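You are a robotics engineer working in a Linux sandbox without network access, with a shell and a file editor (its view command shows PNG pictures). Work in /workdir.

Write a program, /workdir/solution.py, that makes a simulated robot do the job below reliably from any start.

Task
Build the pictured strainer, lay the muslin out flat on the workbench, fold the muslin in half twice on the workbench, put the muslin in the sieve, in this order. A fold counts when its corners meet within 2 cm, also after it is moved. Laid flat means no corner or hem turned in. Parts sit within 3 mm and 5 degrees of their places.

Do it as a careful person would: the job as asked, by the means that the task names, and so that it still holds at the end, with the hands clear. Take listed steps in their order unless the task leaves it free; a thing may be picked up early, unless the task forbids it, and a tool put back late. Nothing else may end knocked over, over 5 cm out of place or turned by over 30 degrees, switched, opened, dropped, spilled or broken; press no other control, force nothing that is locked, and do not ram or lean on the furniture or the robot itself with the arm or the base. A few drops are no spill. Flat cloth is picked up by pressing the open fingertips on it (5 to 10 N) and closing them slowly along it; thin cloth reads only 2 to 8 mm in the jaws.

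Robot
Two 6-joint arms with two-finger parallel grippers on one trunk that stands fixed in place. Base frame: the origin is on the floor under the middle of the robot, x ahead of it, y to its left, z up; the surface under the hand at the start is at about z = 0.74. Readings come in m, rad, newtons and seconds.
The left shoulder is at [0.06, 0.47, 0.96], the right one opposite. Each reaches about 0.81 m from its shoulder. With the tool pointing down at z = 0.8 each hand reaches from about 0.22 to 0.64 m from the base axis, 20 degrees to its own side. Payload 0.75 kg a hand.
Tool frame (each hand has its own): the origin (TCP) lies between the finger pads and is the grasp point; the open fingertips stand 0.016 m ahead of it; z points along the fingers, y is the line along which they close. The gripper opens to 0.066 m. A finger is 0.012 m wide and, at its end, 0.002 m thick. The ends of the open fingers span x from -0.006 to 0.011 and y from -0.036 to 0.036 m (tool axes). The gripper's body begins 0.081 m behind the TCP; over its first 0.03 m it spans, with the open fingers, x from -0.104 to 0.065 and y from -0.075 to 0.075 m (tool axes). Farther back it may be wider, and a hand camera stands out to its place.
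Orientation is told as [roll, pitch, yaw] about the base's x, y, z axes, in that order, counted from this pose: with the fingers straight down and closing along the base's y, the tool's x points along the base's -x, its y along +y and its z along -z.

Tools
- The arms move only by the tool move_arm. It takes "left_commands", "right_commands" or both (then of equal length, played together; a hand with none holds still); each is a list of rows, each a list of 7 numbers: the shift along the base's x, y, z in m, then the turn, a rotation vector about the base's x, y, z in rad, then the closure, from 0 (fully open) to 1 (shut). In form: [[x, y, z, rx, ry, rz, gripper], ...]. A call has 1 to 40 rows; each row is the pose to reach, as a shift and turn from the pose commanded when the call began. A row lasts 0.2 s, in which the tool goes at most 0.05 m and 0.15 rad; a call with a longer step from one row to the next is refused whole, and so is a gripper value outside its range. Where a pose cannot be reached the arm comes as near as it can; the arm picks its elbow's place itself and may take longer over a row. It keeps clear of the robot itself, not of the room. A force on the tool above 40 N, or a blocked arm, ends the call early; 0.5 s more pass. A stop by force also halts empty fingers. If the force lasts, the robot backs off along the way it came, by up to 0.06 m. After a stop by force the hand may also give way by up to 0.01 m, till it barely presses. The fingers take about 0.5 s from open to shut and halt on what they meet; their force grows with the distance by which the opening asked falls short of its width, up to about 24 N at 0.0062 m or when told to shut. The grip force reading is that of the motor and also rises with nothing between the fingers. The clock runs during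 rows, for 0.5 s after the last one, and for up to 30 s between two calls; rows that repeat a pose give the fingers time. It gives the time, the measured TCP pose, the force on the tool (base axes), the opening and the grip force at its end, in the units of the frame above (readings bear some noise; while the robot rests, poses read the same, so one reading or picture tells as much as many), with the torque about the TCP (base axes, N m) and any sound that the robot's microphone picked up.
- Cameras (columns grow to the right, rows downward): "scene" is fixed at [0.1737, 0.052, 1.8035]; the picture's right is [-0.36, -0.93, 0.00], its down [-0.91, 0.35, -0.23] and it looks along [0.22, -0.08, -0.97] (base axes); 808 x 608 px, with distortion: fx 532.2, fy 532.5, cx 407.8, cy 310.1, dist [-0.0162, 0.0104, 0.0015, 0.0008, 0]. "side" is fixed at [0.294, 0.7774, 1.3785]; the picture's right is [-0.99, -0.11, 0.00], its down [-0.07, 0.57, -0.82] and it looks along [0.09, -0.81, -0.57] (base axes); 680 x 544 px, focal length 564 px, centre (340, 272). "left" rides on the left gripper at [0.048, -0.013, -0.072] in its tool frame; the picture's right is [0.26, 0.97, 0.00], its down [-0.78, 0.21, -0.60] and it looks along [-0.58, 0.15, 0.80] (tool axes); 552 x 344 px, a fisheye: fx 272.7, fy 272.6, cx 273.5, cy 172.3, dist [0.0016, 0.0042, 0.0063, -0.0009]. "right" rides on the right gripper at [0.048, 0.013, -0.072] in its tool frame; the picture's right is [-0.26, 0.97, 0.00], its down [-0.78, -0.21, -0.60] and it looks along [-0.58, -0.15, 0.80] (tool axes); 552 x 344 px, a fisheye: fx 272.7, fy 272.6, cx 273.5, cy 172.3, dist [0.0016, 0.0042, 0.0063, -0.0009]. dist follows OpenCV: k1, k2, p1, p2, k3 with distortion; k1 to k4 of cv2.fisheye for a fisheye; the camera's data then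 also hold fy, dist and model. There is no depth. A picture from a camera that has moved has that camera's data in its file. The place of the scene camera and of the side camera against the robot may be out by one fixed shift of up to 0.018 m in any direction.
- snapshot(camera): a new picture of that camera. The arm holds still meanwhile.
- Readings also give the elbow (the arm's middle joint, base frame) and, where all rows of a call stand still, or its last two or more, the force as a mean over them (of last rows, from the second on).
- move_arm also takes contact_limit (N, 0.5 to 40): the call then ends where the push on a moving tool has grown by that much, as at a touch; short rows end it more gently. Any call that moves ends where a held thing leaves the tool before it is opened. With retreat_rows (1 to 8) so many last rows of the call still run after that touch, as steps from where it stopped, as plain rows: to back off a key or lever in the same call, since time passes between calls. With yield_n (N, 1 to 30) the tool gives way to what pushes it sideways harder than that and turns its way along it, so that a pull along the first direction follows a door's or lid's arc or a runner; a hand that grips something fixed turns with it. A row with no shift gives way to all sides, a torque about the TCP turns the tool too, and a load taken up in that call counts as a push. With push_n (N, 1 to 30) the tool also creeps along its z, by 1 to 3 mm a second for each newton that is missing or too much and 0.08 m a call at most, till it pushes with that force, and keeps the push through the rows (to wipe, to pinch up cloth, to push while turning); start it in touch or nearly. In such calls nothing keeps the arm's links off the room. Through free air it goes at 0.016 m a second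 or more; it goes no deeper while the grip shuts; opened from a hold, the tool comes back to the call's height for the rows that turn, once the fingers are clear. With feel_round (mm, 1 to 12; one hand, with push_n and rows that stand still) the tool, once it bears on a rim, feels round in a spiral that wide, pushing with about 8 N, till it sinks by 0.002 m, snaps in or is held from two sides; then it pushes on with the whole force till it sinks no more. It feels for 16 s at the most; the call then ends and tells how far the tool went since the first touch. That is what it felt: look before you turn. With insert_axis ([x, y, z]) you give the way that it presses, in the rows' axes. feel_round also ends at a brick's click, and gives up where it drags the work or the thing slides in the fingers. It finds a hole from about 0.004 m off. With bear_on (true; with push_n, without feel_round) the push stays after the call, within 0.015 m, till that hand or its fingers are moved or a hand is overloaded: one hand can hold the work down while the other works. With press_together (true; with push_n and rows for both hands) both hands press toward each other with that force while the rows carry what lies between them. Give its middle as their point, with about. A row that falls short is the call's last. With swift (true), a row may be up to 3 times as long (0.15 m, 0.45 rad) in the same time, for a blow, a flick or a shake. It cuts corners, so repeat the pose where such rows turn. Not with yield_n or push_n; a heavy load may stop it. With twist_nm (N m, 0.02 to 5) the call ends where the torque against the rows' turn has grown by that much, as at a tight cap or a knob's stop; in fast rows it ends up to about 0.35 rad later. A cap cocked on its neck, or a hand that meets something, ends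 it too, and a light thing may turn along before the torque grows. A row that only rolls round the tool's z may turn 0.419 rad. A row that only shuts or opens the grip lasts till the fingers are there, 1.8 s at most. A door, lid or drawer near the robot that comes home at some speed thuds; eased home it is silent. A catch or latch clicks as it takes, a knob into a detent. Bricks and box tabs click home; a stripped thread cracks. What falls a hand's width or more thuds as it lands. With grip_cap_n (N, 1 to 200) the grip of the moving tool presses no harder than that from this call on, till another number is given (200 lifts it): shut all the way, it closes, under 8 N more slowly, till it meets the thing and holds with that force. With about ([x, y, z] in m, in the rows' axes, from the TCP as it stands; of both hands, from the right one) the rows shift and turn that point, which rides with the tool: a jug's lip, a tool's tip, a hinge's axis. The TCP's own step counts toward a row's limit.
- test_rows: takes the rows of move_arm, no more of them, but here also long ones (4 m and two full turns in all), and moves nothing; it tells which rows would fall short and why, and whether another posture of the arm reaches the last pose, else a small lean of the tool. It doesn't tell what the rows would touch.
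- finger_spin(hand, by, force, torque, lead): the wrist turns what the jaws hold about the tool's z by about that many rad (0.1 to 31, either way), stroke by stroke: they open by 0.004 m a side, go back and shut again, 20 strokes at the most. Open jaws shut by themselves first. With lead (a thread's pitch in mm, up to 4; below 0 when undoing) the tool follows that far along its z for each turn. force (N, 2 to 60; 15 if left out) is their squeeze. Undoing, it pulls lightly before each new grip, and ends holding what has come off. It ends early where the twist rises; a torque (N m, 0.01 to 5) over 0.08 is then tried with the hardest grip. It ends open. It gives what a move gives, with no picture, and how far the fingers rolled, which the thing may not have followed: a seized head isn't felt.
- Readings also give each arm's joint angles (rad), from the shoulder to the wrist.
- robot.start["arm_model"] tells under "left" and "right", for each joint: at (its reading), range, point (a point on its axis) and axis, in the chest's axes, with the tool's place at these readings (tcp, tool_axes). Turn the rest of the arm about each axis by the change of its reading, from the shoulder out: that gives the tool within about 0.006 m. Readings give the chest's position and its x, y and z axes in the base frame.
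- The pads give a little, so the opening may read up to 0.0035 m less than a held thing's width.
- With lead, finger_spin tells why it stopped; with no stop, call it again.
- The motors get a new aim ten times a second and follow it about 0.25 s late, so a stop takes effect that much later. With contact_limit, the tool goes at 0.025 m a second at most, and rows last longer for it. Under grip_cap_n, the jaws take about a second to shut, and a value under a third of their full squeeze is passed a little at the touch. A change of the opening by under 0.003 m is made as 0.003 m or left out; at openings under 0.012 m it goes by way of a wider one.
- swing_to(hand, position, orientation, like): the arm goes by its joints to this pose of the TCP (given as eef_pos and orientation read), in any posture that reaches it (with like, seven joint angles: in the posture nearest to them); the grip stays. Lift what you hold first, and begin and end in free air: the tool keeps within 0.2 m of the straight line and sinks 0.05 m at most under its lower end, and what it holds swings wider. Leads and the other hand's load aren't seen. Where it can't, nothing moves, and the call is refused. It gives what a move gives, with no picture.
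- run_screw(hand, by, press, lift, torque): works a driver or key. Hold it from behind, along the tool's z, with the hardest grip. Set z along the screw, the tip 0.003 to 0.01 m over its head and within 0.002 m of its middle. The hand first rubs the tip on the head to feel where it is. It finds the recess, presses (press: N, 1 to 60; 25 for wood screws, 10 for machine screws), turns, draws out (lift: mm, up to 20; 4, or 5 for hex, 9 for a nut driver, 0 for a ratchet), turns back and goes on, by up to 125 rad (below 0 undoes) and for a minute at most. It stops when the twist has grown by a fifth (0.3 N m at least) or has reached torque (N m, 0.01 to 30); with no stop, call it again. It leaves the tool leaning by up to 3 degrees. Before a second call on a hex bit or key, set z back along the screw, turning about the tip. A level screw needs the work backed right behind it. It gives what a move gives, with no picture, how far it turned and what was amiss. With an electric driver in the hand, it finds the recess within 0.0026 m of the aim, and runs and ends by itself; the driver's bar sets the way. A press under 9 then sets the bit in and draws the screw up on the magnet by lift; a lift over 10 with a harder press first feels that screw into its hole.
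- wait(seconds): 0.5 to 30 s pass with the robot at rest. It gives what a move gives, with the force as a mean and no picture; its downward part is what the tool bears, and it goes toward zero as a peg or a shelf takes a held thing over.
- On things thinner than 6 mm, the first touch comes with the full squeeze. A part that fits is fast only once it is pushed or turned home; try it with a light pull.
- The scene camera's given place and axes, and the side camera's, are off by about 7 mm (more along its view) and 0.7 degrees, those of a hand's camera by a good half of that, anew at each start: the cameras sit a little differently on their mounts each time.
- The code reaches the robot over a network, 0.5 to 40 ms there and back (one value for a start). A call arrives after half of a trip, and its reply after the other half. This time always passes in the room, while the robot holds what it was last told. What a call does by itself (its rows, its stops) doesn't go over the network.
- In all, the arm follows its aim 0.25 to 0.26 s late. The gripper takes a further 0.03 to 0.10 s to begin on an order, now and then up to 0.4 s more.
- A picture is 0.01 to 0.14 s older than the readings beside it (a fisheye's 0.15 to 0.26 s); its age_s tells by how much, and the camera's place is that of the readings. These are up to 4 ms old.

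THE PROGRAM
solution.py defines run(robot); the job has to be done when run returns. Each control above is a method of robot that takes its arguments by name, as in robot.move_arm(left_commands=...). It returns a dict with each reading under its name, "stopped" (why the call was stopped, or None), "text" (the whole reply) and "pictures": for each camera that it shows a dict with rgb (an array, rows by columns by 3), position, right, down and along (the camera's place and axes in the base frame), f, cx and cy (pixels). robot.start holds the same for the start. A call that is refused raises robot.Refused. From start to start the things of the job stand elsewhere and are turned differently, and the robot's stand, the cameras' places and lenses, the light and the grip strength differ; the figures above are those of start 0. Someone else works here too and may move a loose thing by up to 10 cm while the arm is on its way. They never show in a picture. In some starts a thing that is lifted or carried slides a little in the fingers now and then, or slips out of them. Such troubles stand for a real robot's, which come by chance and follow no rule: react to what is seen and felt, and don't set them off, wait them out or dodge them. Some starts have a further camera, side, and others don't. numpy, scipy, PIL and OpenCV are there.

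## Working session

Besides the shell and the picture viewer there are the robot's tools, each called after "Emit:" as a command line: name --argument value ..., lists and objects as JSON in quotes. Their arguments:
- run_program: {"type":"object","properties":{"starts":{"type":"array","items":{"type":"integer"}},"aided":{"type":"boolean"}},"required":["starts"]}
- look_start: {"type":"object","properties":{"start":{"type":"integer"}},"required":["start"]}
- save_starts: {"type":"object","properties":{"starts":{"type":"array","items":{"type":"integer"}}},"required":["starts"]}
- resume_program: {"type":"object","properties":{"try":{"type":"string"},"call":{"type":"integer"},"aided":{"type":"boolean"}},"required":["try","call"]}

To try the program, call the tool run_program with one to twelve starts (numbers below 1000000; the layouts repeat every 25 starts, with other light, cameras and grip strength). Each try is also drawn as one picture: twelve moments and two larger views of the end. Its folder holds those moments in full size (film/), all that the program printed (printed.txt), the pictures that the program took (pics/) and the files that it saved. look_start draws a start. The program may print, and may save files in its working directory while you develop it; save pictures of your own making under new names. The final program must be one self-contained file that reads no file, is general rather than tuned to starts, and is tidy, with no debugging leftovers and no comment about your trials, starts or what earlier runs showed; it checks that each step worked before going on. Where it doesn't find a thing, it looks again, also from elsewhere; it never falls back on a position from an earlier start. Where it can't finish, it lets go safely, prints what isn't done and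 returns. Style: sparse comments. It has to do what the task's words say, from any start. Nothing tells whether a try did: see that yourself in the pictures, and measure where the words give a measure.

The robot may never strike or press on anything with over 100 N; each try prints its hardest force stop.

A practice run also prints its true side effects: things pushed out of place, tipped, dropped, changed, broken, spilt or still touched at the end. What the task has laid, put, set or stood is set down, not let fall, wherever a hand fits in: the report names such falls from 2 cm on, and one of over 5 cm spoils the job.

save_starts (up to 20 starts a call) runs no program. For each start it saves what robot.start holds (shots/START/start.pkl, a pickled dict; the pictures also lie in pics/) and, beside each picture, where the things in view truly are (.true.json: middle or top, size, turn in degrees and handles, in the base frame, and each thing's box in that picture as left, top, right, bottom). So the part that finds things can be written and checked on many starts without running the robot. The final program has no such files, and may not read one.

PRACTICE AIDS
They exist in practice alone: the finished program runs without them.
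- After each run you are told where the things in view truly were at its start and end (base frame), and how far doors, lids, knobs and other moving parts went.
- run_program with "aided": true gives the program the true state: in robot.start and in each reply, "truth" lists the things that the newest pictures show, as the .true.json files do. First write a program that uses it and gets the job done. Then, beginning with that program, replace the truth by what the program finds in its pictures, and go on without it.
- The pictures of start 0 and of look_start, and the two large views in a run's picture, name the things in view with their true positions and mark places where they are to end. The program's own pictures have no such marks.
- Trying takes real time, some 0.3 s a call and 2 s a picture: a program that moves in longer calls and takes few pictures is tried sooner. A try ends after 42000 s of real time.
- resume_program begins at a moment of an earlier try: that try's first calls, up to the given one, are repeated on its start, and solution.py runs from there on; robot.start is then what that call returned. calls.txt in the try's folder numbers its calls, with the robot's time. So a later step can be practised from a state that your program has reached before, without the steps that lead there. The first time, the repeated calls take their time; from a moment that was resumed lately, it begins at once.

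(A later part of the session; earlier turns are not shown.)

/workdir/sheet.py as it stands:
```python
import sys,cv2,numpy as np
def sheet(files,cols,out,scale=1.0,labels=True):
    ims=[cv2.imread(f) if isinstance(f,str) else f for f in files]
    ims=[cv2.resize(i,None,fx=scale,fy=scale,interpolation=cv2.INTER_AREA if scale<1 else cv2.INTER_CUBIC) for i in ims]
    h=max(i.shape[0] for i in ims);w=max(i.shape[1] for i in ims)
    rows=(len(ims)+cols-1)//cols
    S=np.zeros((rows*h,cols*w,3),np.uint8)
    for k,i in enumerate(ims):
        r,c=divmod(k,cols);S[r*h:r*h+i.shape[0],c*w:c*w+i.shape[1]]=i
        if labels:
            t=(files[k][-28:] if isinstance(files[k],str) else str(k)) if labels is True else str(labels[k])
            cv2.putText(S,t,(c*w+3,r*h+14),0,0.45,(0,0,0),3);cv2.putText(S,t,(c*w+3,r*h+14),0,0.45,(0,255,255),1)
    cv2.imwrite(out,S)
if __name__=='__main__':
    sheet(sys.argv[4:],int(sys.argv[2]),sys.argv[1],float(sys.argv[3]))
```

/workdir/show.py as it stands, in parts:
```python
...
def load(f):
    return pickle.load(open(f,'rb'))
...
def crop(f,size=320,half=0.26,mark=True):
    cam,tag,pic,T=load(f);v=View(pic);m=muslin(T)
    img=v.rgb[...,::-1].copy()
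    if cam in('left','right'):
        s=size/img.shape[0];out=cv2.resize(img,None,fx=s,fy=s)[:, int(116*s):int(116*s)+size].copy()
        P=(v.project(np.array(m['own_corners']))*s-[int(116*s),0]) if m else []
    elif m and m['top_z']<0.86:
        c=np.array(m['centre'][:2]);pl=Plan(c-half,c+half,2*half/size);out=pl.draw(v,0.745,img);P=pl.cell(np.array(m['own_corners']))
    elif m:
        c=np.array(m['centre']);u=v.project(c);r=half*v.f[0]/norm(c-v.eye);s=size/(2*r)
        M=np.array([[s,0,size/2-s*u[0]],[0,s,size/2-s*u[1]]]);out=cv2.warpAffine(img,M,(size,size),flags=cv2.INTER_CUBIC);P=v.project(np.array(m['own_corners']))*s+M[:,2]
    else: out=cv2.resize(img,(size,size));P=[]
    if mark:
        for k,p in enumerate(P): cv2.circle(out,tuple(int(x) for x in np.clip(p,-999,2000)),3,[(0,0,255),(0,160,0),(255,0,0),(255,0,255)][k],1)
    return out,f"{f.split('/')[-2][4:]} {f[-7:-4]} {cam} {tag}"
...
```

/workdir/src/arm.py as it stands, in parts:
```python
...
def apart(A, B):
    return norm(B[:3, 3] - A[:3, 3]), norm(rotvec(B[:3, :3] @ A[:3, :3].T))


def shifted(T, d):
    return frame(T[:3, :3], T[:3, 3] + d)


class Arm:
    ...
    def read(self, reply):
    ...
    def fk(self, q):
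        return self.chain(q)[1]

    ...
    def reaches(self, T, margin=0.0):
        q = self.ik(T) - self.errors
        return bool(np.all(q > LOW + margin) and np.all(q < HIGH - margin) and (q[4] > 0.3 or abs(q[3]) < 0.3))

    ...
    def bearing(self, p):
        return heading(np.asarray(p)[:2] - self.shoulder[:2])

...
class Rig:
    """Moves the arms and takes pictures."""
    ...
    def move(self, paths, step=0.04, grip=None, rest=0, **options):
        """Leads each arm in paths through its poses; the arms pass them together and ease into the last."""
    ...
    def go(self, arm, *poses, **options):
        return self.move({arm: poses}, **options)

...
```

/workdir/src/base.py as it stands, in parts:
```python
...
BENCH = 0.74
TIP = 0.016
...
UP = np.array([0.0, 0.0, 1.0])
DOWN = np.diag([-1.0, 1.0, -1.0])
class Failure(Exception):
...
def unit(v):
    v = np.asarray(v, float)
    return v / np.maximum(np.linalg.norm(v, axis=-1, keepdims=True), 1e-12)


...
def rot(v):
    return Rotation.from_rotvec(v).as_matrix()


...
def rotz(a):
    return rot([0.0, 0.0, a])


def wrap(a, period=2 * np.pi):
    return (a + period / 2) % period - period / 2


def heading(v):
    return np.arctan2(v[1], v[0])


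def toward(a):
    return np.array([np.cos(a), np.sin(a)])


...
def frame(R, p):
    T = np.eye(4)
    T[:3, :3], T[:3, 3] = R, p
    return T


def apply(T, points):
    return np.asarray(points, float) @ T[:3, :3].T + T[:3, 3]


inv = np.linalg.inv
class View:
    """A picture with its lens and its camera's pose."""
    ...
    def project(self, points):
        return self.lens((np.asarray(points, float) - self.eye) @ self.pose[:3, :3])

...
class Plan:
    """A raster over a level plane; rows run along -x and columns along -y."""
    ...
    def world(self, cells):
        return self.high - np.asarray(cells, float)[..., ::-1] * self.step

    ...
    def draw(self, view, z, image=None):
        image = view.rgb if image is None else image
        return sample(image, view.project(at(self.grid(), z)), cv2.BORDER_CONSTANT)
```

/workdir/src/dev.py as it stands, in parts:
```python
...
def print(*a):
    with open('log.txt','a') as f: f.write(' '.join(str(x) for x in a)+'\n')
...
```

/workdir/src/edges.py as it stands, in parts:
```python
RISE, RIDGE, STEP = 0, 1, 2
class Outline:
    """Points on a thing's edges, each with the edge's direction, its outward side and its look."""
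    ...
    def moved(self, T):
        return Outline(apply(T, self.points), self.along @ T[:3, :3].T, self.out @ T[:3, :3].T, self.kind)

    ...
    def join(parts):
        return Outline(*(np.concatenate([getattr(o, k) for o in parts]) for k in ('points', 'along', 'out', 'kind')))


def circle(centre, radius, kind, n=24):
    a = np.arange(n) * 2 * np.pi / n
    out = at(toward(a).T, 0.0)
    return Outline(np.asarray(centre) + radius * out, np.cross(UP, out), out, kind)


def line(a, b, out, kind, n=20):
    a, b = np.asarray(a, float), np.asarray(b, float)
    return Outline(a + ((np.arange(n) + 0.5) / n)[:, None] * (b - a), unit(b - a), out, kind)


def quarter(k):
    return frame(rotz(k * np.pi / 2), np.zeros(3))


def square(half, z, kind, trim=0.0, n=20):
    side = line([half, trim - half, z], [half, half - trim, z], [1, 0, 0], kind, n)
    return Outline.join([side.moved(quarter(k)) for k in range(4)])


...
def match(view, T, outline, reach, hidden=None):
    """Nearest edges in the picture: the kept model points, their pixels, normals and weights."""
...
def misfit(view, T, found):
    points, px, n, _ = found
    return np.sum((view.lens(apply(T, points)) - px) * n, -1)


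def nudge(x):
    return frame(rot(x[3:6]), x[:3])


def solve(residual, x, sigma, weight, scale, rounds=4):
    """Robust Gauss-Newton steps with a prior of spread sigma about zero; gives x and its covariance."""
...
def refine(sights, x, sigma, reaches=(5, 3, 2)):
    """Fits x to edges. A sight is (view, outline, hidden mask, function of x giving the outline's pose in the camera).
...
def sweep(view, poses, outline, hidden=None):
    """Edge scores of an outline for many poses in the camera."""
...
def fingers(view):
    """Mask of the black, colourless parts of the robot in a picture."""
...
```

View /workdir/start0/pics/000_scene.png

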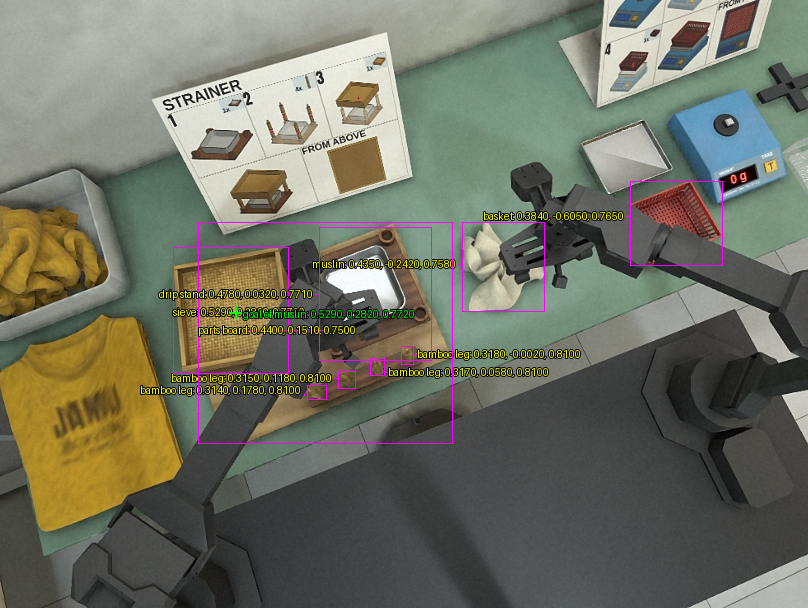

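```bash
cd /workdir; cat src/exp2.py; cat src/exp1.py; python3 -c "
import json
for s in (0,1,2):
    T=json.load(open(f'shots/{s}/pics/000_scene.true.json'))
    for t in T['things']: print(s,{k:v for k,v in t.items() if k not in('box',)}) if s==0 else 0
for s in range(25):
    T=json.load(open(f'shots/{s}/pics/000_scene.true.json'))
    print(s,[(t['name'][:6],t['centre'][2]) for t in T['things'] if t['name'] in('drip stand','parts board','sieve')],end='; ')
"; ls runs/006_start0 | head -50
```

```text
def run(robot):
    L,R=Arm(robot,'left'),Arm(robot,'right')
    L.go([0.2,0.55,1.1],DOWN)
    R.go([0.25,-0.55,1.1],DOWN)
    v,T=snap(robot,'scene','start')
    b=np.array(T['drip stand']['centre'])
    rng=np.random.default_rng(1)
    out=[]
    for arm,home in ((L,[0.2,0.55,1.1]),(R,[0.25,-0.55,1.1])):
        s=1 if arm is L else -1
        for k in range(16):
            for _ in range(1000):
                p=b+[rng.uniform(-0.22,-0.04),s*rng.uniform(-0.08,0.22),rng.uniform(0.16,0.3)]
                yaw=rng.uniform(-1.3,0.3)*s
                Rm=rot(rng.normal(0,0.15,3)*[1,1,0])@arm.tool(p,yaw)
                if norm(p-0.2*Rm[:,2]-arm.shoulder)>0.585: continue
                d=unit(b-p+0.07*Rm[:,2]-0.048*Rm[:,0])@Rm
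                if d@unit([-0.35,0.1*s,0.93])>0.9: break
            arm.go(p,Rm,hold=1,step=0.045)
            snap(robot,arm.name,'cal')
            out.append((arm.name,len(LOG),arm.pose.copy(),arm.aim.copy(),arm.joints.copy(),arm.force.copy(),np.array(arm.reply[arm.name+'_wrist_torque'])))
        arm.go(home,DOWN)
    pickle.dump((out,robot.start),open('cal.pkl','wb'))

def pinch(arm,xy,yaw,gap=0.04,z=BENCH,push=7):
    p=at(xy,z+TIP)
    R=arm.tool(p,yaw)
    g=1-gap/GAPE
    arm.go(p+[0,0,0.08],R,grip=g)
    arm.go(p+[0,0,0.004]+at(arm.aim[:2,3]-arm.p[:2],0),R,step=0.02)
    arm.send([arm.aim]*5,[g]*5,push_n=push)
    arm.send([arm.aim]*7,list(np.linspace(g,1,6)[1:])+[1,1],push_n=push)

def run(robot):
    L,R=Arm(robot,'left'),Arm(robot,'right')
    L.go([0.2,0.55,1.1],DOWN)
    R.go([0.25,-0.55,1.1],DOWN)
    v,T=snap(robot,'scene','start')
    b=np.array(T['drip stand']['centre']);yaw=np.radians(T['drip stand']['yaw']+90)
    Z=lambda u,w:b[:2]+rotz(yaw)[:2,:2]@[u,w-0.34]
    C=np.array(T['muslin']['own_corners']);c=np.array(T['muslin']['centre'])
    k=np.argmax(norm(C[:,:2]-c[:2]))
    for it,(A,B) in enumerate([(Z(0.1,-0.05),Z(-0.17,0.12)),(Z(-0.12,0.08),Z(0.16,-0.1))]):
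        d=unit(c[:2]-C[k,:2])
        pinch(R,C[k,:2]+0.022*d,wrap(heading(d)+np.pi/2-0.5,np.pi)+0.5)
        snap(robot,'right','pinched')
        top=at(A,1.22)
        R.path([R.aim[:3,3]+[0,0,0.2],frame(R.tool(top,0.5),top)],step=0.05)
        snap(robot,'scene','hang');snap(robot,'side','hang');snap(robot,'right','hang')
        e=at(B,0.78)
        mid=at(A*0.8+B*0.2,1.05)
        R.path([frame(R.tool(mid,0.5),mid),frame(R.tool(e,0.5),e)],step=0.04)
        R.go(e,grip=0.3)
        R.path([e+[0,0,0.1],frame(DOWN,[0.25,-0.55,1.1])],step=0.05)
        v,T=snap(robot,'scene','laid')
        C=np.array(T['muslin']['own_corners']);c=np.array(T['muslin']['centre'])
        k=(k+2)%4
0 {'name': 'bamboo leg', 'centre': [0.314, 0.178, 0.81], 'size': [0.02, 0.02, 0.125], 'yaw': 91.0, 'tilt': 0, 'foot_top_z': [0.748, 0.873]}
0 {'name': 'bamboo leg', 'centre': [0.315, 0.118, 0.81], 'size': [0.02, 0.02, 0.125], 'yaw': 91.0, 'tilt': 0, 'foot_top_z': [0.748, 0.873]}
0 {'name': 'bamboo leg', 'centre': [0.317, 0.058, 0.81], 'size': [0.02, 0.02, 0.125], 'yaw': 91.0, 'tilt': 0, 'foot_top_z': [0.748, 0.873]}
0 {'name': 'bamboo leg', 'centre': [0.318, -0.002, 0.81], 'size': [0.02, 0.02, 0.125], 'yaw': 91.0, 'tilt': 0, 'foot_top_z': [0.748, 0.873]}
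0 {'name': 'sieve', 'centre': [0.529, 0.282, 0.772], 'size': [0.212, 0.212, 0.048], 'yaw': -100.0, 'tilt': 0, 'foot_top_z': [0.748, 0.796]}
0 {'name': 'muslin', 'centre': [0.435, -0.242, 0.758], 'corners': [[0.38, -0.327, 0.75], [0.414, -0.341, 0.741], [0.518, -0.207, 0.741], [0.368, -0.155, 0.742]], 'top_z': 0.791, 'own_corners': [[0.53, -0.269, 0.742], [0.497, -0.192, 0.741], [0.368, -0.155, 0.742], [0.414, -0.341, 0.741]], 'lies_open': 0.26}
0 {'name': 'workbench', 'top': [0.593, -0.23, 0.74], 'size': [1.98, 0.688], 'yaw': 91.0}
0 {'name': 'sieve', 'top': [0.529, 0.282, 0.772], 'size': [0.194, 0.194], 'yaw': 80.0}
0 {'name': 'parts board', 'centre': [0.44, 0.151, 0.75], 'size': [0.47, 0.31, 0.02], 'yaw': -89.0, 'tilt': 0, 'foot_top_z': [0.74, 0.76]}
0 {'name': 'drip stand', 'centre': [0.478, 0.032, 0.771], 'size': [0.21, 0.21, 0.046], 'yaw': -89.0, 'tilt': 0, 'foot_top_z': [0.748, 0.794]}
0 {'name': 'basket', 'centre': [0.384, -0.605, 0.765], 'size': [0.16, 0.134, 0.05], 'yaw': -89.0, 'tilt': 0, 'foot_top_z': [0.74, 0.79]}
cal.pkl
calls.txt
film
film.png
log.txt
pics
printed.txt
snap001.pkl
snap002.pkl
snap003.pkl
snap004.pkl
snap005.pkl
snap006.pkl
snap007.pkl
snap008.pkl
snap009.pkl
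snap010.pkl
snap011.pkl
snap012.pkl
snap013.pkl
snap014.pkl
snap015.pkl
snap016.pkl
snap017.pkl
snap018.pkl
snap019.pkl
snap020.pkl
snap021.pkl
snap022.pkl
snap023.pkl
snap024.pkl
snap025.pkl
snap026.pkl
snap027.pkl
snap028.pkl
snap029.pkl
snap030.pkl
snap031.pkl
snap032.pkl
snap033.pkl
solution.pyTraceback (most recent call last):
  File "<string>", line 8, in <module>
    print(s,[(t['name'][:6],t['centre'][2]) for t in T['things'] if t['name'] in('drip stand','parts board','sieve')],end='; ')
                            ~^^^^^^^^^^
KeyError: 'centre'
```

```bash
cd /workdir; python3 -c "
import json
for s in range(25):
    T=json.load(open(f'shots/{s}/pics/000_scene.true.json'))
    print(s,[(t['name'][:6],(t.get('centre') or t['top'])[2]) for t in T['things'] if t['name'] in('drip stand','workbench')],end='; ')
"; python3 - <<'E'
import cv2
from sheet import sheet
im=cv2.imread('shots/0/pics/000_scene.png')
print(im.shape)
E
ls runs/007_start1 runs/007_start1/pics | head -20
```

```text
0 [('workbe', 0.74), ('drip s', 0.771)]; 1 [('workbe', 0.74), ('drip s', 0.771)]; 2 [('workbe', 0.74), ('drip s', 0.771)]; 3 [('workbe', 0.74), ('drip s', 0.771)]; 4 [('workbe', 0.74), ('drip s', 0.771)]; 5 [('workbe', 0.74), ('drip s', 0.771)]; 6 [('workbe', 0.74), ('drip s', 0.771)]; 7 [('workbe', 0.74), ('drip s', 0.771)]; 8 [('workbe', 0.74), ('drip s', 0.771)]; 9 [('workbe', 0.74), ('drip s', 0.771)]; 10 [('workbe', 0.74), ('drip s', 0.771)]; 11 [('workbe', 0.74), ('drip s', 0.771)]; 12 [('workbe', 0.74), ('drip s', 0.771)]; 13 [('workbe', 0.74), ('drip s', 0.771)]; 14 [('workbe', 0.74), ('drip s', 0.771)]; 15 [('workbe', 0.74), ('drip s', 0.771)]; 16 [('workbe', 0.74), ('drip s', 0.771)]; 17 [('workbe', 0.74), ('drip s', 0.771)]; 18 [('workbe', 0.74), ('drip s', 0.771)]; 19 [('workbe',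 0.74), ('drip s', 0.771)]; 20 [('workbe', 0.74), ('drip s', 0.771)]; 21 [('workbe', 0.74), ('drip s', 0.771)]; 22 [('workbe', 0.74), ('drip s', 0.771)]; 23 [('workbe', 0.74), ('drip s', 0.771)]; 24 [('workbe', 0.74), ('drip s', 0.771)]; (608, 808, 3)
runs/007_start1:
calls.txt
film
film.png
hy.pkl
log.txt
pics
printed.txt
solution.py

runs/007_start1/pics:
000_left.json
000_left.png
000_right.json
000_right.png
000_scene.json
000_scene.png
000_side.json
000_side.png
```

```bash
cd /workdir; cat > src/parts.py <<'E'


BOARD = BENCH + 0.008
SOCKET, SOCKET_TOP = 0.0875, 0.030
LEG, LEG_RADIUS = 0.125, 0.009
SIEVE, SIEVE_TALL, SIEVE_WALL = 0.106, 0.048, 0.009
ROOM = Plan([0.16, -0.8], [0.84, 0.8], 0.004)


def level(x, z=0.0):
    return frame(rotz(x[2]), [x[0], x[1], z])


def flat(T):
    return np.array([T[0, 3], T[1, 3], heading(T[:, 0])])


def stand_outline():
    hole, ring = circle([SOCKET, SOCKET, SOCKET_TOP], 0.0105, RISE), circle([SOCKET, SOCKET, SOCKET_TOP], 0.0166, RISE)
    ring.out *= -1
    rings = [o.moved(quarter(k)) for k in range(4) for o in (hole, ring)]
    return Outline.join(rings + [square(0.105, 0.006, RISE, 0.035, 16), square(0.0695, 0.046, RIDGE, 0.022, 16)])


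def board_outline():
    u, w, z = 0.155, 0.235, 0.012
    rack = [[-0.145, 0.057, z], [-0.145, -0.177, z], [-0.105, -0.177, z], [-0.105, 0.057, z]]
    return Outline.join([line([-u, -w, 0], [-u, w, 0], [-1, 0, 0], STEP, 30), line([-u, -w, 0], [u, -w, 0], [0, -1, 0], STEP, 24),
                         line([u, -w, 0], [u, 0, 0], [1, 0, 0], STEP, 16), line([-u, w, 0], [0.07 - u, w, 0], [0, 1, 0], STEP, 12),
                         line(rack[0], rack[1], [-1, 0, 0], RISE, 20), line(rack[1], rack[2], [0, -1, 0], RISE, 5),
                         line(rack[2], rack[3], [1, 0, 0], RISE, 20), line(rack[3], rack[0], [0, 1, 0], RISE, 5)])


def sieve_outline():
    return Outline.join([square(SIEVE, SIEVE_TALL, STEP, 0.005, 30), square(SIEVE - SIEVE_WALL, SIEVE_TALL, STEP, 0.005, 30)])


STAND_EDGES, BOARD_EDGES, SIEVE_EDGES = stand_outline(), board_outline(), sieve_outline()


def tints(view):
    """Redness, blueness and brightness of each pixel, counted from those of the green bench."""
    if not hasattr(view, 'tint'):
        log = np.log(cv2.GaussianBlur(view.rgb.astype(np.float32), (0, 0), 0.8) + 8)
        t = np.dstack([log[..., 0] - log[..., 1], log[..., 2] - log[..., 1], log[..., 1]])
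        green = (t[..., 0] + t[..., 1] < -0.17) & (t[..., 0] < -0.05) & (t[..., 1] < 0.05) & (t[..., 2] > 4.0)
        view.tint = t - (np.median(t[green], 0) if green.sum() > 500 else np.float32([-0.2, -0.14, 5.0]))
    return view.tint


def ramp(value, low, high):
    return np.clip((value - low) / (high - low), 0, 1)


def disc_mean(image, inner, outer):
    n = int(outer / ROOM.step) + 1
    r = np.hypot(*np.mgrid[-n:n + 1, -n:n + 1]) * ROOM.step
    kernel = ((r >= inner) & (r <= outer)).astype(np.float32)
    return cv2.filter2D(image.astype(np.float32), -1, kernel / kernel.sum(), borderType=cv2.BORDER_CONSTANT)


def peak(score):
    return ROOM.world(np.unravel_index(np.argmax(score), score.shape)[::-1])


def locate(view, outline, guess, z, span, turn, hidden=None, step=0.003):
    """Level pose of an outline near a guess, and the share of its edges that were seen."""
    shifts, turns = np.arange(-span, span + 1e-6, step), np.arange(-turn, turn + 1e-6, step * 10)
    grid = np.stack(np.meshgrid(shifts, shifts, turns), -1).reshape(-1, 3) + guess
    poses = np.tile(frame(np.eye(3), z * UP), (len(grid), 1, 1))
    poses[:, :3, :3], poses[:, :2, 3] = rot(grid[:, 2:] * UP), grid[:, :2]
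    eye = inv(view.pose)
    best = grid[np.argmax(sweep(view, eye @ poses, outline[::3], hidden))]
    x, _, found = refine([(view, outline, hidden, lambda x: eye @ level(best + x, z))], np.zeros(3), [0.01, 0.01, 0.1], (3, 2, 2))
    return level(best + x, z), len(found[0][0]) / len(outline)


def upright(T):
    """The same square with its axes nearest to the robot's."""
    x = flat(T)
    return level([x[0], x[1], wrap(x[2], np.pi / 2)], T[2, 3])


def find_stand(view):
    a, b, _ = ROOM.draw(view, BOARD + 0.03, tints(view)).transpose(2, 0, 1)
    steel = ramp(a, 0.05, 0.1) * ramp(a, 0.3, 0.24) * ramp(b, -0.05, 0.02)
    wood = ramp(a, 0.24, 0.3) * ramp(b, -0.5, -0.35)
    guess = peak(disc_mean(steel, 0, 0.06) * disc_mean(wood, 0.085, 0.12))
    T, seen = locate(view, STAND_EDGES, [*guess, 0], BOARD, 0.021, np.pi / 4)
    return upright(T), seen


def find_sieve(view, z=BOARD):
    a, b, _ = ROOM.draw(view, z + 0.035, tints(view)).transpose(2, 0, 1)
    straw = ramp(a, 0.22, 0.3) * ramp(b, -0.22, -0.32) * ramp(b, -0.85, -0.7)
    guess = peak(disc_mean(straw, 0, 0.11) - 0.5 * disc_mean(straw, 0.14, 0.16))
    T, seen = locate(view, SIEVE_EDGES, [*guess, 0], z, 0.021, np.pi / 4)
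    return upright(T), seen
E
cat > devlib.py <<'E'
import sys,pickle,glob,json,cv2,numpy as np
from show import *
np.set_printoptions(linewidth=200,suppress=True,precision=4)
for _f in ('edges','arm','parts'): exec(open(f'/workdir/src/{_f}.py').read())
def truth0(s):
    return json.load(open(f'/workdir/shots/{s%25}/pics/000_scene.true.json'))['things']
def named(T): return {t['name']:t for t in T[::-1]}
def overlay(v,items,scale=2,box=None):
    im=cv2.resize(v.rgb[...,::-1],None,fx=scale,fy=scale,interpolation=cv2.INTER_CUBIC)
    for px,col in items:
        for p in px:
            if np.all(np.abs(p)<3000): cv2.circle(im,(int((p[0]+.5)*scale*8-4),int((p[1]+.5)*scale*8-4)),8,col,-1,cv2.LINE_AA,3)
    if box is not None:
        x0,y0,x1,y1=[int(b*scale) for b in box];im=im[max(y0,0):y1,max(x0,0):x1]
    return im
E
cat > t10.py <<'E'
from devlib import *
for f in ['runs/006_start0','runs/006_start10','runs/006_start12','runs/005_start3','runs/005_start4','runs/005_start7']:
    s=int(f.split('start')[1]);cam,tag,pic,_=load(f+'/snap001.pkl');v=View(pic);T=named(truth0(s))
    t0=time.time();S,q=find_stand(v);t1=time.time();V,r=find_sieve(v)
    e=lambda P,t:np.r_[(flat(P)[:2]-t['centre'][:2])*1000,wrap(np.degrees(flat(P)[2])-t['yaw'],90)].round(1)
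    print(s,e(S,T['drip stand']),round(q,2),e(V,T['sieve']),round(r,2),round(t1-t0,1))
E
python3 t10.py
```

```text
0 [-3.   1.2  0.2] 0.91 [-0.2  2.5 -0.6] 0.91 0.3
10 [-1.2 -5.6  0.9] 0.84 [-4.7 -4.2  0.5] 0.83 0.3
12 [ -8.2 -22.4  -0.4] 0.91 [ -8.3 -22.4  -0.5] 0.97 0.3
3 [ 2.7 -4.5  0.7] 0.93 [ 0.  -2.8  0.8] 0.95 0.3
4 [8.6 2.2 0.1] 0.93 [ 6.4 -0.2 -0.1] 0.98 0.3
7 [ 8.4 -5.3  0.4] 0.82 [-0.9 -2.8 -0.1] 0.84 0.3
```

```bash
cd /workdir; cat > src/calib.py <<'E'


BOARD_FROM_STAND = level([-0.035, 0.12, 0.0])
VANTAGES = [(-0.16, 0.30, 0.24, 0.0), (-0.10, 0.18, 0.31, -0.5), (-0.25, 0.16, 0.26, 0.3), (-0.27, -0.02, 0.33, -0.4),
            (-0.15, -0.06, 0.27, 0.3), (-0.07, 0.04, 0.36, -0.6), (-0.16, 0.09, 0.25, 0.7), (-0.23, 0.26, 0.36, 0.2)]


def finger_outline(width):
    parts = []
    for s in (-1, 1):
        y = s * width / 2
        parts += [line([-0.0044, y, TIP], [0.0044, y, TIP], [0, 0, 1], RISE, 10),
                  line([-0.0058, y, TIP - 0.002], [-0.0119, y, TIP - 0.036], [-1, 0, 0], RISE, 24),
                  line([0.0059, y - s * 0.0023, TIP - 0.002], [0.0114, y + s * 0.0053, TIP - 0.025], [1, 0, 0], RISE, 20)]
    return Outline.join(parts)


def peer(arm, eye, target, turn=0.0):
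    """Pose whose camera, at eye or as near to it as the arm gets, has the target just beyond the fingertips."""
    eye = np.array(eye, float)
    for _ in range(30):
        R = rotz(arm.bearing(eye) + turn) @ DOWN
        gaze, want = R @ unit([-0.35, 0.1 * arm.side, 0.93]), unit(target - eye)
        R = rot(unit(np.cross(gaze, want)) * np.arccos(np.clip(gaze @ want, -1, 1))) @ R
        T = frame(R, eye - R @ arm.mount[:3, 3])
        if arm.reaches(T, 0.08):
            break
        eye[:2] -= 0.015 * toward(arm.bearing(eye))
    return T


def resect(view, outline, pose, span):
    """The camera's true pose from an outline whose pose is known, searching over turns of up to span."""
    hidden, first = fingers(view), inv(view.pose) @ pose
    tilts, rolls = np.arange(-span, span + 1e-6, 0.011), np.arange(-0.66 * span, 0.67 * span, 0.03)
    turns = np.tile(np.eye(4), (len(tilts) ** 2 * len(rolls), 1, 1))
    turns[:, :3, :3] = rot(np.stack(np.meshgrid(tilts, tilts, rolls), -1).reshape(-1, 3))
    first = turns[np.argmax(sweep(view, turns @ first, outline[::2], hidden))] @ first
    x, _, found = refine([(view, outline, hidden, lambda x: nudge(x) @ first)], np.zeros(6), [0.02] * 3 + [0.1] * 3, (6, 4, 3, 2, 2))
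    return nudge(x) @ first


def see_fingers(views, arm):
    """Edges of the open fingers in some of the hand's pictures."""
    outline, first = finger_outline(arm.width), inv(arm.nominal)
    r = np.arange(-0.011, 0.0111, 0.001)
    shifts = np.tile(np.eye(4), (len(r) ** 2 * len(r[::2]), 1, 1))
    shifts[:, :3, 3] = np.stack(np.meshgrid(r, r, r[::2]), -1).reshape(-1, 3)
    first = shifts[np.argmax(sum(sweep(view, shifts @ first, outline[::3]) for view in views))] @ first
    sights = [(view, outline, None, lambda x: nudge(x) @ first) for view in views]
    return list(zip(views, refine(sights, np.zeros(6), [0.003] * 3 + [0.006] * 3, (8, 5, 3, 2))[2]))


class Survey:
    """Fits the joints' errors and the cameras' mounts to what the cameras see of the stand, the board and the fingers."""

    SPREAD = np.r_[np.tile([0.012] * 3 + [0.04] * 3 + [0.003, 0.003, 0.005] + [0.006] * 3, 2),
                   [0.02, 0.02, 0.03] * 2, [0.012] * 3 + [0.013] * 3]

    def __init__(self, rig, scene, stand):
        self.rig, self.x, self.sights = rig, np.zeros(36), []
        board, _ = locate(scene, BOARD_EDGES, flat(stand @ BOARD_FROM_STAND), BOARD, 0.009, 0.03)
        self.first, self.nominal = (flat(stand), flat(board)), scene.pose
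        for k, outline in enumerate((STAND_EDGES, BOARD_EDGES)):
            self.add(scene, inv(scene.pose) @ self.part(k, self.x), outline, lambda x, k=k: inv(self.scene(x)) @ self.part(k, x))

    def part(self, k, x):
        return level(self.first[k] + x[24 + 3 * k:27 + 3 * k], BOARD)

    def scene(self, x):
        return self.nominal @ nudge(x[30:])

    def own(self, arm, x):
        return x[:12] if arm.side > 0 else x[12:24]

    def mount(self, arm, x):
        return arm.nominal @ nudge(self.own(arm, x)[6:])

    def add(self, view, T, outline, pose):
        found = match(view, T, outline, 1.5, fingers(view))
        good = np.abs(misfit(view, T, found)) < 1.0
        self.sights.append((view, tuple(a[good] for a in found), pose))

    def observe(self, arm, span):
        """Takes a picture with a hand's camera; gives it if the stand was recognised."""
        view, q = self.rig.look(arm), arm.q
        stand, board = self.part(0, self.x), self.part(1, self.x)
        T = resect(view, Outline.join([STAND_EDGES, BOARD_EDGES.moved(inv(stand) @ board)]), stand, span)
        found = match(view, T, STAND_EDGES, 1.5, fingers(view))
        if np.sum(np.abs(misfit(view, T, found)) < 0.7) < 0.33 * len(STAND_EDGES):
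            return None
        for k, outline in enumerate((STAND_EDGES, BOARD_EDGES)):
            self.add(view, T @ inv(stand) @ self.part(k, self.x), outline,
                     lambda x, k=k: inv(arm.fk(q + self.own(arm, x)[:6]) @ self.mount(arm, x)) @ self.part(k, x))
        return view

    def fit(self, rounds):
        def residual(x):
            return np.concatenate([misfit(view, pose(x), found) for view, found, pose in self.sights])

        weight = np.concatenate([found[3] for _, found, _ in self.sights]) / 12
        for scale in (50, 4)[:rounds]:
            self.x, _ = solve(residual, self.x, self.SPREAD, weight, scale, 2)
        for arm in self.rig.arms:
            arm.errors, arm.mount = self.own(arm, self.x)[:6], self.mount(arm, self.x)
        self.rig.scene_pose = self.scene(self.x)
        return np.median(np.abs(residual(self.x)))

    def calibrate(self, arm):
        views = []
        for u, w, h, turn in VANTAGES:
            stand = self.part(0, self.x)
            eye = apply(stand, [u, w * arm.side, h])
            self.rig.go(arm, peer(arm, eye, apply(stand, [0, 0, 0.02]), turn * arm.side), step=0.048)
            view = self.observe(arm, 0.14 if len(views) < 2 else 0.07)
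            if view is not None:
                views.append(view)
                if len(views) < 3:
                    self.fit(1)
        if len(views) < 5:
            return False
        for view, found in see_fingers(views[::2], arm):
            self.sights.append((view, found, lambda x: inv(self.mount(arm, x))))
        return self.fit(2) < 1.5
E
cat > src/job.py <<'E'


class Job:
    def __init__(self, robot):
        self.rig = Rig(robot)
        self.left, self.right = self.rig.arms
        self.stand = self.board = None

    def rest(self, arm):
        return frame(rotz(arm.side * 0.2) @ DOWN, [0.22, arm.side * 0.55, 1.1])

    def park(self, *arms):
        arms = [arm for arm in arms or self.rig.arms if apart(arm.pose, self.rest(arm))[0] > 0.03]
        if arms:
            self.rig.move({arm: [shifted(arm.pose, max(1.02 - arm.p[2], 0) * UP), self.rest(arm)] for arm in arms}, step=0.048)

    def calibrate(self):
        for _ in range(3):
            self.park()
            self.rig.scene_pose = None
            scene = self.rig.look()
            stand, seen = find_stand(scene)
            if seen < 0.45:
                continue
            survey = Survey(self.rig, scene, stand)
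            for arm in self.rig.arms:
                good = survey.calibrate(arm)
                self.park(arm)
                if not good:
                    break
            else:
                self.stand, self.board = survey.part(0, survey.x), survey.part(1, survey.x)
                self.survey = survey
                return
        raise Failure('the drip stand was not found')
E
cat > src/dev.py <<'E'


import pickle, os
np.set_printoptions(linewidth=200, suppress=True, precision=4)
LOG=[]
KNOWN={}
def print(*a):
    with open('log.txt','a') as f: f.write(' '.join(str(x) for x in a)+'\n')
def note_truth(T):
    legs=[t for t in T if t['name']=='bamboo leg']
    if legs: KNOWN['legs']=legs
    KNOWN.update({t['name']:t for t in T[::-1]})
_look=Rig.look
def look(self,arm=None,tag=''):
    name=arm.name if arm else 'scene'
    r=self.robot.snapshot(camera=name);T=r.get('truth') or []
    if not KNOWN: note_truth(self.robot.start.get('truth') or [])
    note_truth(T)
    view=View(r['pictures'][name])
    if arm: view.pose=arm.pose@arm.mount
    elif self.scene_pose is not None: view.pose=self.scene_pose
    import sys
    tag=tag or sys._getframe(1).f_code.co_name
    LOG.append(1);view.number=len(LOG);view.truth=T
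    state={a.name:dict(pose=a.pose,q=a.q,errors=a.errors,mount=a.mount,width=a.width) for a in self.arms}
    pickle.dump((name,tag,dict(r['pictures'][name],pose=view.pose,state=state,calls=CALLS[0]),T),open('snap%03d.pkl'%len(LOG),'wb'))
    return view
Rig.look=look
def side(rig,tag=''):
    try: r=rig.robot.snapshot(camera='side')
    except rig.robot.Refused: return
    LOG.append(1);pickle.dump(('side',tag,r['pictures']['side'],r.get('truth') or []),open('snap%03d.pkl'%len(LOG),'wb'))
CALLS=[0]
_take=Rig.take
def take(self,reply):
    self.clock=reply['clock']
    if reply['stopped']: print('   STOP',round(reply['clock'],1),reply['stopped'])
    return _take(self,reply)
Rig.take=take
def save_state(job,name='state.pkl'):
    pickle.dump(dict(arms={a.name:(a.errors,a.mount,a.nominal) for a in job.rig.arms},scene=job.rig.scene_pose,stand=job.stand,board=job.board,known=KNOWN),open(name,'wb'))
def load_state(job,name):
    d=pickle.load(open(name,'rb'))
    for a in job.rig.arms: a.errors,a.mount,a.nominal=d['arms'][a.name]
    job.rig.scene_pose,job.stand,job.board=d['scene'],d['stand'],d['board'];KNOWN.update(d['known'])
E
cat > src/exp4.py <<'E'


def run(robot):
    job=Job(robot)
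    t0=time.process_time()
    job.calibrate()
    save_state(job)
    sv=job.survey
    print('cpu',time.process_time()-t0,'clock',job.rig.clock,'fit',sv.fit(2),len(sv.sights))
    for a in job.rig.arms: print(a.name,'err',np.degrees(a.errors).round(2),'mount',(sv.own(a,sv.x)[6:9]*1000).round(1),np.degrees(sv.own(a,sv.x)[9:]).round(2))
    print('scene',(sv.x[30:33]*1000).round(1),np.degrees(sv.x[33:]).round(2))
    t=KNOWN['drip stand']
    print('stand err',(flat(job.stand)[:2]-t['centre'][:2])*1000,wrap(np.degrees(flat(job.stand)[2])-t['yaw'],90),'board',flat(inv(job.stand)@job.board))
    for view,found,pose in sv.sights:
        e=misfit(view,pose(sv.x),found);print('  ',view.number,len(e),np.sqrt(np.mean(e**2)).round(2) if len(e) else '')
    job.rig.look()
E
cat > mk.sh <<'E'
#!/bin/bash
cd /workdir; cat src/base.py src/edges.py src/arm.py src/parts.py src/calib.py $(ls src/cloth.py 2>/dev/null) src/job.py $(ls src/build.py src/fold.py 2>/dev/null) "$@" > solution.py; python3 -m py_compile solution.py
E
chmod +x mk.sh; ./mk.sh src/dev.py src/exp4.py; sed -i 's/v=View(pic);m=muslin(T)/v=View(pic);v.pose=pic.get("pose",v.pose);m=muslin(T)/' show.py
```

```text
(no output)
```

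Emit:
run_program --starts '[0,2,3,7]' --aided true

```text
start 0: the program ran to its end; ended at 49 s after 37 calls; force stops 0; side effects: none; picture: runs/008_start0/film.png
truly, at the start (base frame, m): bamboo leg middle [0.314, 0.178, 0.81], turned 91.0 degrees; bamboo leg middle [0.315, 0.118, 0.81], turned 91.0 degrees; bamboo leg middle [0.317, 0.058, 0.81], turned 91.0 degrees; bamboo leg middle [0.318, -0.002, 0.81], turned 91.0 degrees; sieve middle [0.529, 0.282, 0.772], turned -100.0 degrees; muslin middle [0.435, -0.242, 0.758], its own corners [[0.53, -0.269, 0.742], [0.497, -0.192, 0.741], [0.368, -0.155, 0.742], [0.414, -0.341, 0.741]], 26% lying open; workbench top [0.593, -0.23, 0.74], turned 91.0 degrees; sieve top [0.529, 0.282, 0.772], turned 80.0 degrees; parts board middle [0.44, 0.151, 0.75], turned -89.0 degrees; drip stand middle [0.478, 0.032, 0.771], turned -89.0 degrees; basket middle [0.384, -0.605, 0.765], turned -89.0 degrees
truly, at the end (base frame, m): bamboo leg middle [0.314, 0.178, 0.81], turned 91.0 degrees; bamboo leg middle [0.315, 0.118, 0.81], turned 91.0 degrees; bamboo leg middle [0.317, 0.058, 0.81], turned 91.0 degrees; bamboo leg middle [0.318, -0.002, 0.81], turned 91.0 degrees; sieve middle [0.529, 0.282, 0.772], turned -100.0 degrees; muslin middle [0.435, -0.242, 0.758], its own corners [[0.53, -0.269, 0.742], [0.497, -0.192, 0.741], [0.368, -0.155, 0.742], [0.414, -0.341, 0.741]], 26% lying open; workbench top [0.593, -0.23, 0.74], turned 91.0 degrees; sieve top [0.529, 0.282, 0.772], turned 80.0 degrees; basket middle [0.384, -0.605, 0.765], turned -89.0 degrees; folded yellow t-shirt middle [0.437, 0.602, 0.769], turned -87.0 degrees; folded yellow t-shirt middle [0.454, 0.608, 0.749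], turned -90.0 degrees

start 2: the program ran to its end; ended at 51 s after 37 calls; force stops 0; side effects: none; picture: runs/008_start2/film.png
truly, at the start (base frame, m): bamboo leg middle [0.392, 0.387, 0.81], turned 87.0 degrees; bamboo leg middle [0.389, 0.327, 0.81], turned 87.0 degrees; bamboo leg middle [0.385, 0.267, 0.81], turned 87.0 degrees; bamboo leg middle [0.382, 0.207, 0.81], turned 87.0 degrees; sieve middle [0.557, 0.467, 0.772], turned -93.0 degrees; muslin middle [0.46, -0.065, 0.761], its own corners [[0.55, -0.058, 0.748], [0.495, -0.015, 0.741], [0.384, -0.01, 0.741], [0.458, -0.168, 0.741]], 22% lying open; workbench top [0.637, -0.043, 0.74], turned 87.0 degrees; sieve top [0.557, 0.467, 0.772], turned 87.0 degrees; parts board middle [0.515, 0.35, 0.75], turned -93.0 degrees; drip stand middle [0.543, 0.228, 0.771], turned -93.0 degrees; basket middle [0.397, -0.4, 0.765], turned -93.0 degrees
truly, at the end (base frame, m): bamboo leg middle [0.392, 0.387, 0.81], turned 87.0 degrees; bamboo leg middle [0.389, 0.327, 0.81], turned 87.0 degrees; bamboo leg middle [0.385, 0.267, 0.81], turned 87.0 degrees; bamboo leg middle [0.382, 0.207, 0.81], turned 87.0 degrees; sieve middle [0.557, 0.467, 0.772], turned -93.0 degrees; muslin middle [0.46, -0.065, 0.761], its own corners [[0.55, -0.058, 0.748], [0.495, -0.015, 0.741], [0.384, -0.01, 0.741], [0.458, -0.168, 0.741]], 22% lying open; workbench top [0.637, -0.043, 0.74], turned 87.0 degrees; sieve top [0.557, 0.467, 0.772], turned 87.0 degrees; yellow key middle [0.416, -0.666, 0.773], slid to -0.0 (shut 0.0, open 0.002); basket middle [0.397, -0.4, 0.765], turned -93.0 degrees; pouch middle [0.375, -0.774, 0.759]; small balance middle [0.496, -0.621, 0.772], turned -93.0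 degrees
truly, parts that move: yellow key slides from 0 (shut) to 2 (open) mm: -0 at the start, -0 to -0 on the way, -0 at the end

start 3: the program ran to its end; ended at 49 s after 37 calls; force stops 0; side effects: none; picture: runs/008_start3/film.png
truly, at the start (base frame, m): bamboo leg middle [0.389, 0.159, 0.81], turned 90.0 degrees; bamboo leg middle [0.389, 0.099, 0.81], turned 90.0 degrees; bamboo leg middle [0.39, 0.039, 0.81], turned 90.0 degrees; bamboo leg middle [0.39, -0.021, 0.81], turned 90.0 degrees; sieve middle [0.617, 0.281, 0.772], turned -86.0 degrees; muslin middle [0.439, -0.291, 0.76], its own corners [[0.523, -0.286, 0.746], [0.464, -0.236, 0.741], [0.362, -0.235, 0.741], [0.435, -0.39, 0.741]], 22% lying open; workbench top [0.66, -0.255, 0.74], turned 90.0 degrees; sieve top [0.617, 0.281, 0.772], turned 94.0 degrees; parts board middle [0.514, 0.13, 0.75], turned -90.0 degrees; drip stand middle [0.55, 0.01, 0.771], turned -90.0 degrees; basket middle [0.442, -0.626, 0.765], turned -90.0 degrees
truly, at the end (base frame, m): bamboo leg middle [0.389, 0.159, 0.81], turned 90.0 degrees; bamboo leg middle [0.389, 0.099, 0.81], turned 90.0 degrees; bamboo leg middle [0.39, 0.039, 0.81], turned 90.0 degrees; bamboo leg middle [0.39, -0.021, 0.81], turned 90.0 degrees; sieve middle [0.617, 0.281, 0.772], turned -86.0 degrees; muslin middle [0.439, -0.291, 0.76], its own corners [[0.523, -0.286, 0.746], [0.464, -0.236, 0.741], [0.362, -0.235, 0.741], [0.435, -0.39, 0.741]], 22% lying open; workbench top [0.66, -0.255, 0.74], turned 90.0 degrees; sieve top [0.617, 0.281, 0.772], turned 94.0 degrees; basket middle [0.442, -0.626, 0.765], turned -90.0 degrees; folded yellow t-shirt middle [0.521, 0.581, 0.769], turned -89.0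 degrees

start 7: the program ran to its end; ended at 51 s after 37 calls; force stops 0; side effects: none; picture: runs/008_start7/film.png
truly, at the start (base frame, m): bamboo leg middle [0.333, 0.177, 0.81], turned 92.0 degrees; bamboo leg middle [0.335, 0.117, 0.81], turned 92.0 degrees; bamboo leg middle [0.338, 0.057, 0.81], turned 92.0 degrees; bamboo leg middle [0.341, -0.003, 0.81], turned 92.0 degrees; sieve middle [0.527, 0.3, 0.772], turned -179.0 degrees; muslin middle [0.421, -0.257, 0.759], its own corners [[0.503, -0.301, 0.753], [0.475, -0.23, 0.741], [0.354, -0.194, 0.743], [0.378, -0.354, 0.741]], 24% lying open; workbench top [0.62, -0.226, 0.74], turned 92.0 degrees; sieve top [0.527, 0.3, 0.772], turned 1.0 degrees; parts board middle [0.459, 0.152, 0.75], turned -88.0 degrees; drip stand middle [0.499, 0.034, 0.771], turned -88.0 degrees; basket middle [0.417, -0.605, 0.765], turned -88.0 degrees; steel platter middle [0.592, -0.598, 0.752], turned -88.0 degrees
truly, at the end (base frame, m): bamboo leg middle [0.333, 0.177, 0.81], turned 92.0 degrees; bamboo leg middle [0.335, 0.117, 0.81], turned 92.0 degrees; bamboo leg middle [0.338, 0.057, 0.81], turned 92.0 degrees; bamboo leg middle [0.341, -0.003, 0.81], turned 92.0 degrees; sieve middle [0.527, 0.3, 0.772], turned -179.0 degrees; muslin middle [0.421, -0.257, 0.759], its own corners [[0.503, -0.301, 0.753], [0.475, -0.23, 0.741], [0.354, -0.194, 0.743], [0.378, -0.354, 0.741]], 24% lying open; workbench top [0.62, -0.226, 0.74], turned 92.0 degrees; sieve top [0.527, 0.3, 0.772], turned 1.0 degrees; folded yellow t-shirt middle [0.448, 0.603, 0.769], turned -86.0 degrees; basket middle [0.417, -0.605, 0.765], turned -88.0 degrees; folded yellow t-shirt middle [0.465, 0.609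, 0.749], turned -89.0 degrees
```

```bash
cd /workdir; for s in 0 2 3 7; do head -5 runs/008_start$s/log.txt; tail -n +6 runs/008_start$s/log.txt | tr '\n' '|' | sed 's/  */ /g'; echo; done; head -12 runs/008_start0/calls.txt | cut -c1-200
```

```text
cpu 4.8651559749999995 clock 48.6 fit 0.3702556785321358 42
left err [ 1.1  -0.36  0.54 -2.31  1.21  0.31] mount [3.2 0.3 5.4] [ 0.55  0.84 -0.12]
right err [-0.3  -0.05 -0.03  0.4   1.38 -1.16] mount [0.7 6.6 4.2] [0.12 0.15 0.61]
scene [ 0.1 -3.   5.8] [-0.12  0.05 -0.24]
stand err [-3.332   0.0709] 0.5079375934289487 board [-0.0388  0.1246  0.0257]
 1 291 0.28| 1 73 0.68| 2 197 0.76| 2 29 0.66| 3 264 1.07| 3 28 1.25| 4 219 0.57| 4 37 0.61| 5 246 0.64| 5 36 0.5| 6 176 0.73| 6 10 1.54| 7 281 0.49| 7 34 0.57| 8 151 0.67| 8 2 0.26| 9 232 0.99| 9 46 0.96| 2 94 0.57| 4 106 0.48| 6 98 0.51| 8 98 0.5| 10 226 0.6| 10 35 0.72| 11 256 0.46| 11 29 0.64| 12 210 0.54| 12 23 0.88| 13 245 0.54| 13 41 0.67| 14 146 0.44| 14 12 0.88| 15 288 0.33| 15 31 0.61| 16 176 0.44| 16 16 0.4| 17 266 0.72| 17 32 1.39| 10 105 0.63| 12 104 0.6| 14 96 0.64| 16 102 0.62|
cpu 4.870087247 clock 50.6 fit 0.38362316488973824 42
left err [ 0.86 -0.23  0.1  -1.42  1.69 -1.46] mount [-2.3  0.6  3.4] [ 0.15  0.23 -0.5 ]
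right err [ 0.38  0.13 -0.01  0.08 -0.59 -2.  ] mount [-0.1  1.5  2.5] [-0.26 -0.1   0.4 ]
scene [ -3.    0.8 -10.2] [ 0.05 -0.06 -0.28]
stand err [-3.0265  2.4844] 0.011093981534202157 board [-0.0347  0.1202 -0.0046]
 1 287 0.27| 1 90 0.62| 2 206 0.91| 2 24 1.6| 3 248 0.41| 3 26 0.4| 4 225 0.56| 4 38 0.82| 5 237 0.47| 5 50 0.84| 6 208 1.08| 6 27 0.67| 7 219 0.49| 7 51 0.49| 8 207 0.51| 8 36 0.37| 9 244 0.7| 9 80 0.64| 2 105 0.71| 4 104 0.72| 6 104 0.73| 8 106 0.67| 10 246 0.49| 10 74 0.58| 11 269 0.43| 11 53 0.6| 12 217 0.59| 12 66 0.52| 13 257 0.52| 13 79 0.63| 14 221 0.52| 14 67 0.66| 15 259 0.41| 15 62 0.52| 16 248 0.7| 16 45 0.83| 17 278 0.5| 17 74 0.68| 10 108 0.63| 12 101 0.69| 14 100 0.69| 16 104 0.66|
cpu 4.8318281149999995 clock 48.7 fit 0.37706296076699825 42
left err [ 0.19 -0.34  0.34  0.83  1.97  0.85] mount [2.8 6.3 4.5] [ 0.06 -0.42 -0.51]
right err [ 2.84  0.13 -0.01 -6.19 -1.34 -3.63] mount [0.3 2.7 0.1] [-0.38  0.    0.63]
scene [ 7.  -4.3  5.3] [ 0.16 -0.09 -0.38]
stand err [-4.3873  3.6492] 1.13557972955806 board [-0.0352  0.1202 -0.0018]
 1 297 0.26| 1 98 0.48| 2 189 0.8| 2 24 0.64| 3 246 0.57| 3 34 0.77| 4 196 0.69| 4 32 0.91| 5 245 0.53| 5 51 0.78| 6 199 0.67| 6 30 0.53| 7 275 0.38| 7 47 0.41| 8 210 0.51| 8 16 0.57| 9 253 0.81| 9 46 0.57| 2 99 0.39| 4 101 0.35| 6 97 0.4| 8 101 0.37| 10 193 0.55| 10 63 0.64| 11 222 0.48| 11 49 0.65| 12 224 0.84| 12 75 0.78| 13 240 0.4| 13 40 0.51| 14 233 0.73| 14 42 0.92| 15 273 0.41| 15 53 0.5| 16 230 0.48| 16 25 0.85| 17 247 0.82| 17 84 1.23| 10 101 0.65| 12 104 0.59| 14 104 0.63| 16 103 0.61|
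cpu 4.9303228820000005 clock 50.2 fit 0.37157806523684533 40
left err [ 0.86 -0.36  0.26 -1.37 -0.1  -3.49] mount [-0.1 -1.6  8.3] [ 0.63  0.33 -0.6 ]
right err [ 1.43 -0.01 -0.45 -2.27 -1.69  2.35] mount [-1.6  2.1  5.8] [0.02 0.07 0.32]
scene [-1.8 -0.3  5.7] [-0.25 -0.36 -0.28]
stand err [2.7587 2.5328] 0.8109077491748167 board [-0.0378  0.1254  0.0216]
 1 264 0.27| 1 65 0.66| 3 229 0.49| 3 30 0.89| 4 226 0.58| 4 26 0.65| 5 245 0.46| 5 44 0.84| 6 176 0.49| 6 8 0.78| 7 274 0.36| 7 38 0.66| 8 178 0.86| 8 11 0.85| 9 249 0.63| 9 47 0.92| 3 103 0.6| 5 106 0.56| 7 106 0.55| 9 105 0.57| 10 215 0.59| 10 49 1.01| 11 239 0.71| 11 33 0.56| 12 229 0.58| 12 37 0.65| 13 243 0.59| 13 48 1.84| 14 223 0.5| 14 26 0.98| 15 278 0.46| 15 34 0.86| 16 224 0.59| 16 19 0.6| 17 253 0.58| 17 46 0.76| 10 106 0.43| 12 104 0.43| 14 106 0.48| 16 104 0.42|
1 3.0 s move_arm
2 3.0 s snapshot
3 6.2 s move_arm
4 6.2 s snapshot
5 8.6 s move_arm
6 8.6 s snapshot
7 10.7 s move_arm
8 10.7 s snapshot
9 13.3 s move_arm
10 13.3 s snapshot
11 15.5 s move_arm
12 15.5 s snapshot
```

```bash
cd /workdir; cat >> devlib.py <<'E'
def vw(run,k):
    cam,tag,pic,T=load(f'/workdir/runs/{run}/snap{k:03d}.pkl');v=View(pic);v.pose=pic.get('pose',v.pose);v.truth=T;v.state=pic.get('state');v.cam=cam;v.tag=tag
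    return v
E
cat > t11.py <<'E'
from devlib import *
ims=[]
for run in ('008_start0','008_start7'):
    st=load(f'runs/{run}/state.pkl');v=vw(run,18)
    B=st['stand']@level([-.035,.12,0]);f=match(v,inv(v.pose)@B,BOARD_EDGES,2)
    c=v.project(B[:3,3])
    ims.append(overlay(v,[(v.project(apply(B,BOARD_EDGES.points)),(0,0,255)),(f[1],(0,255,0))],2.4,(c[0]-150,c[1]-130,c[0]+150,c[1]+130)))
sheet(ims,2,'v/a.png',1.0,False)
E
python3 t11.py
```

```text
(no output)
```

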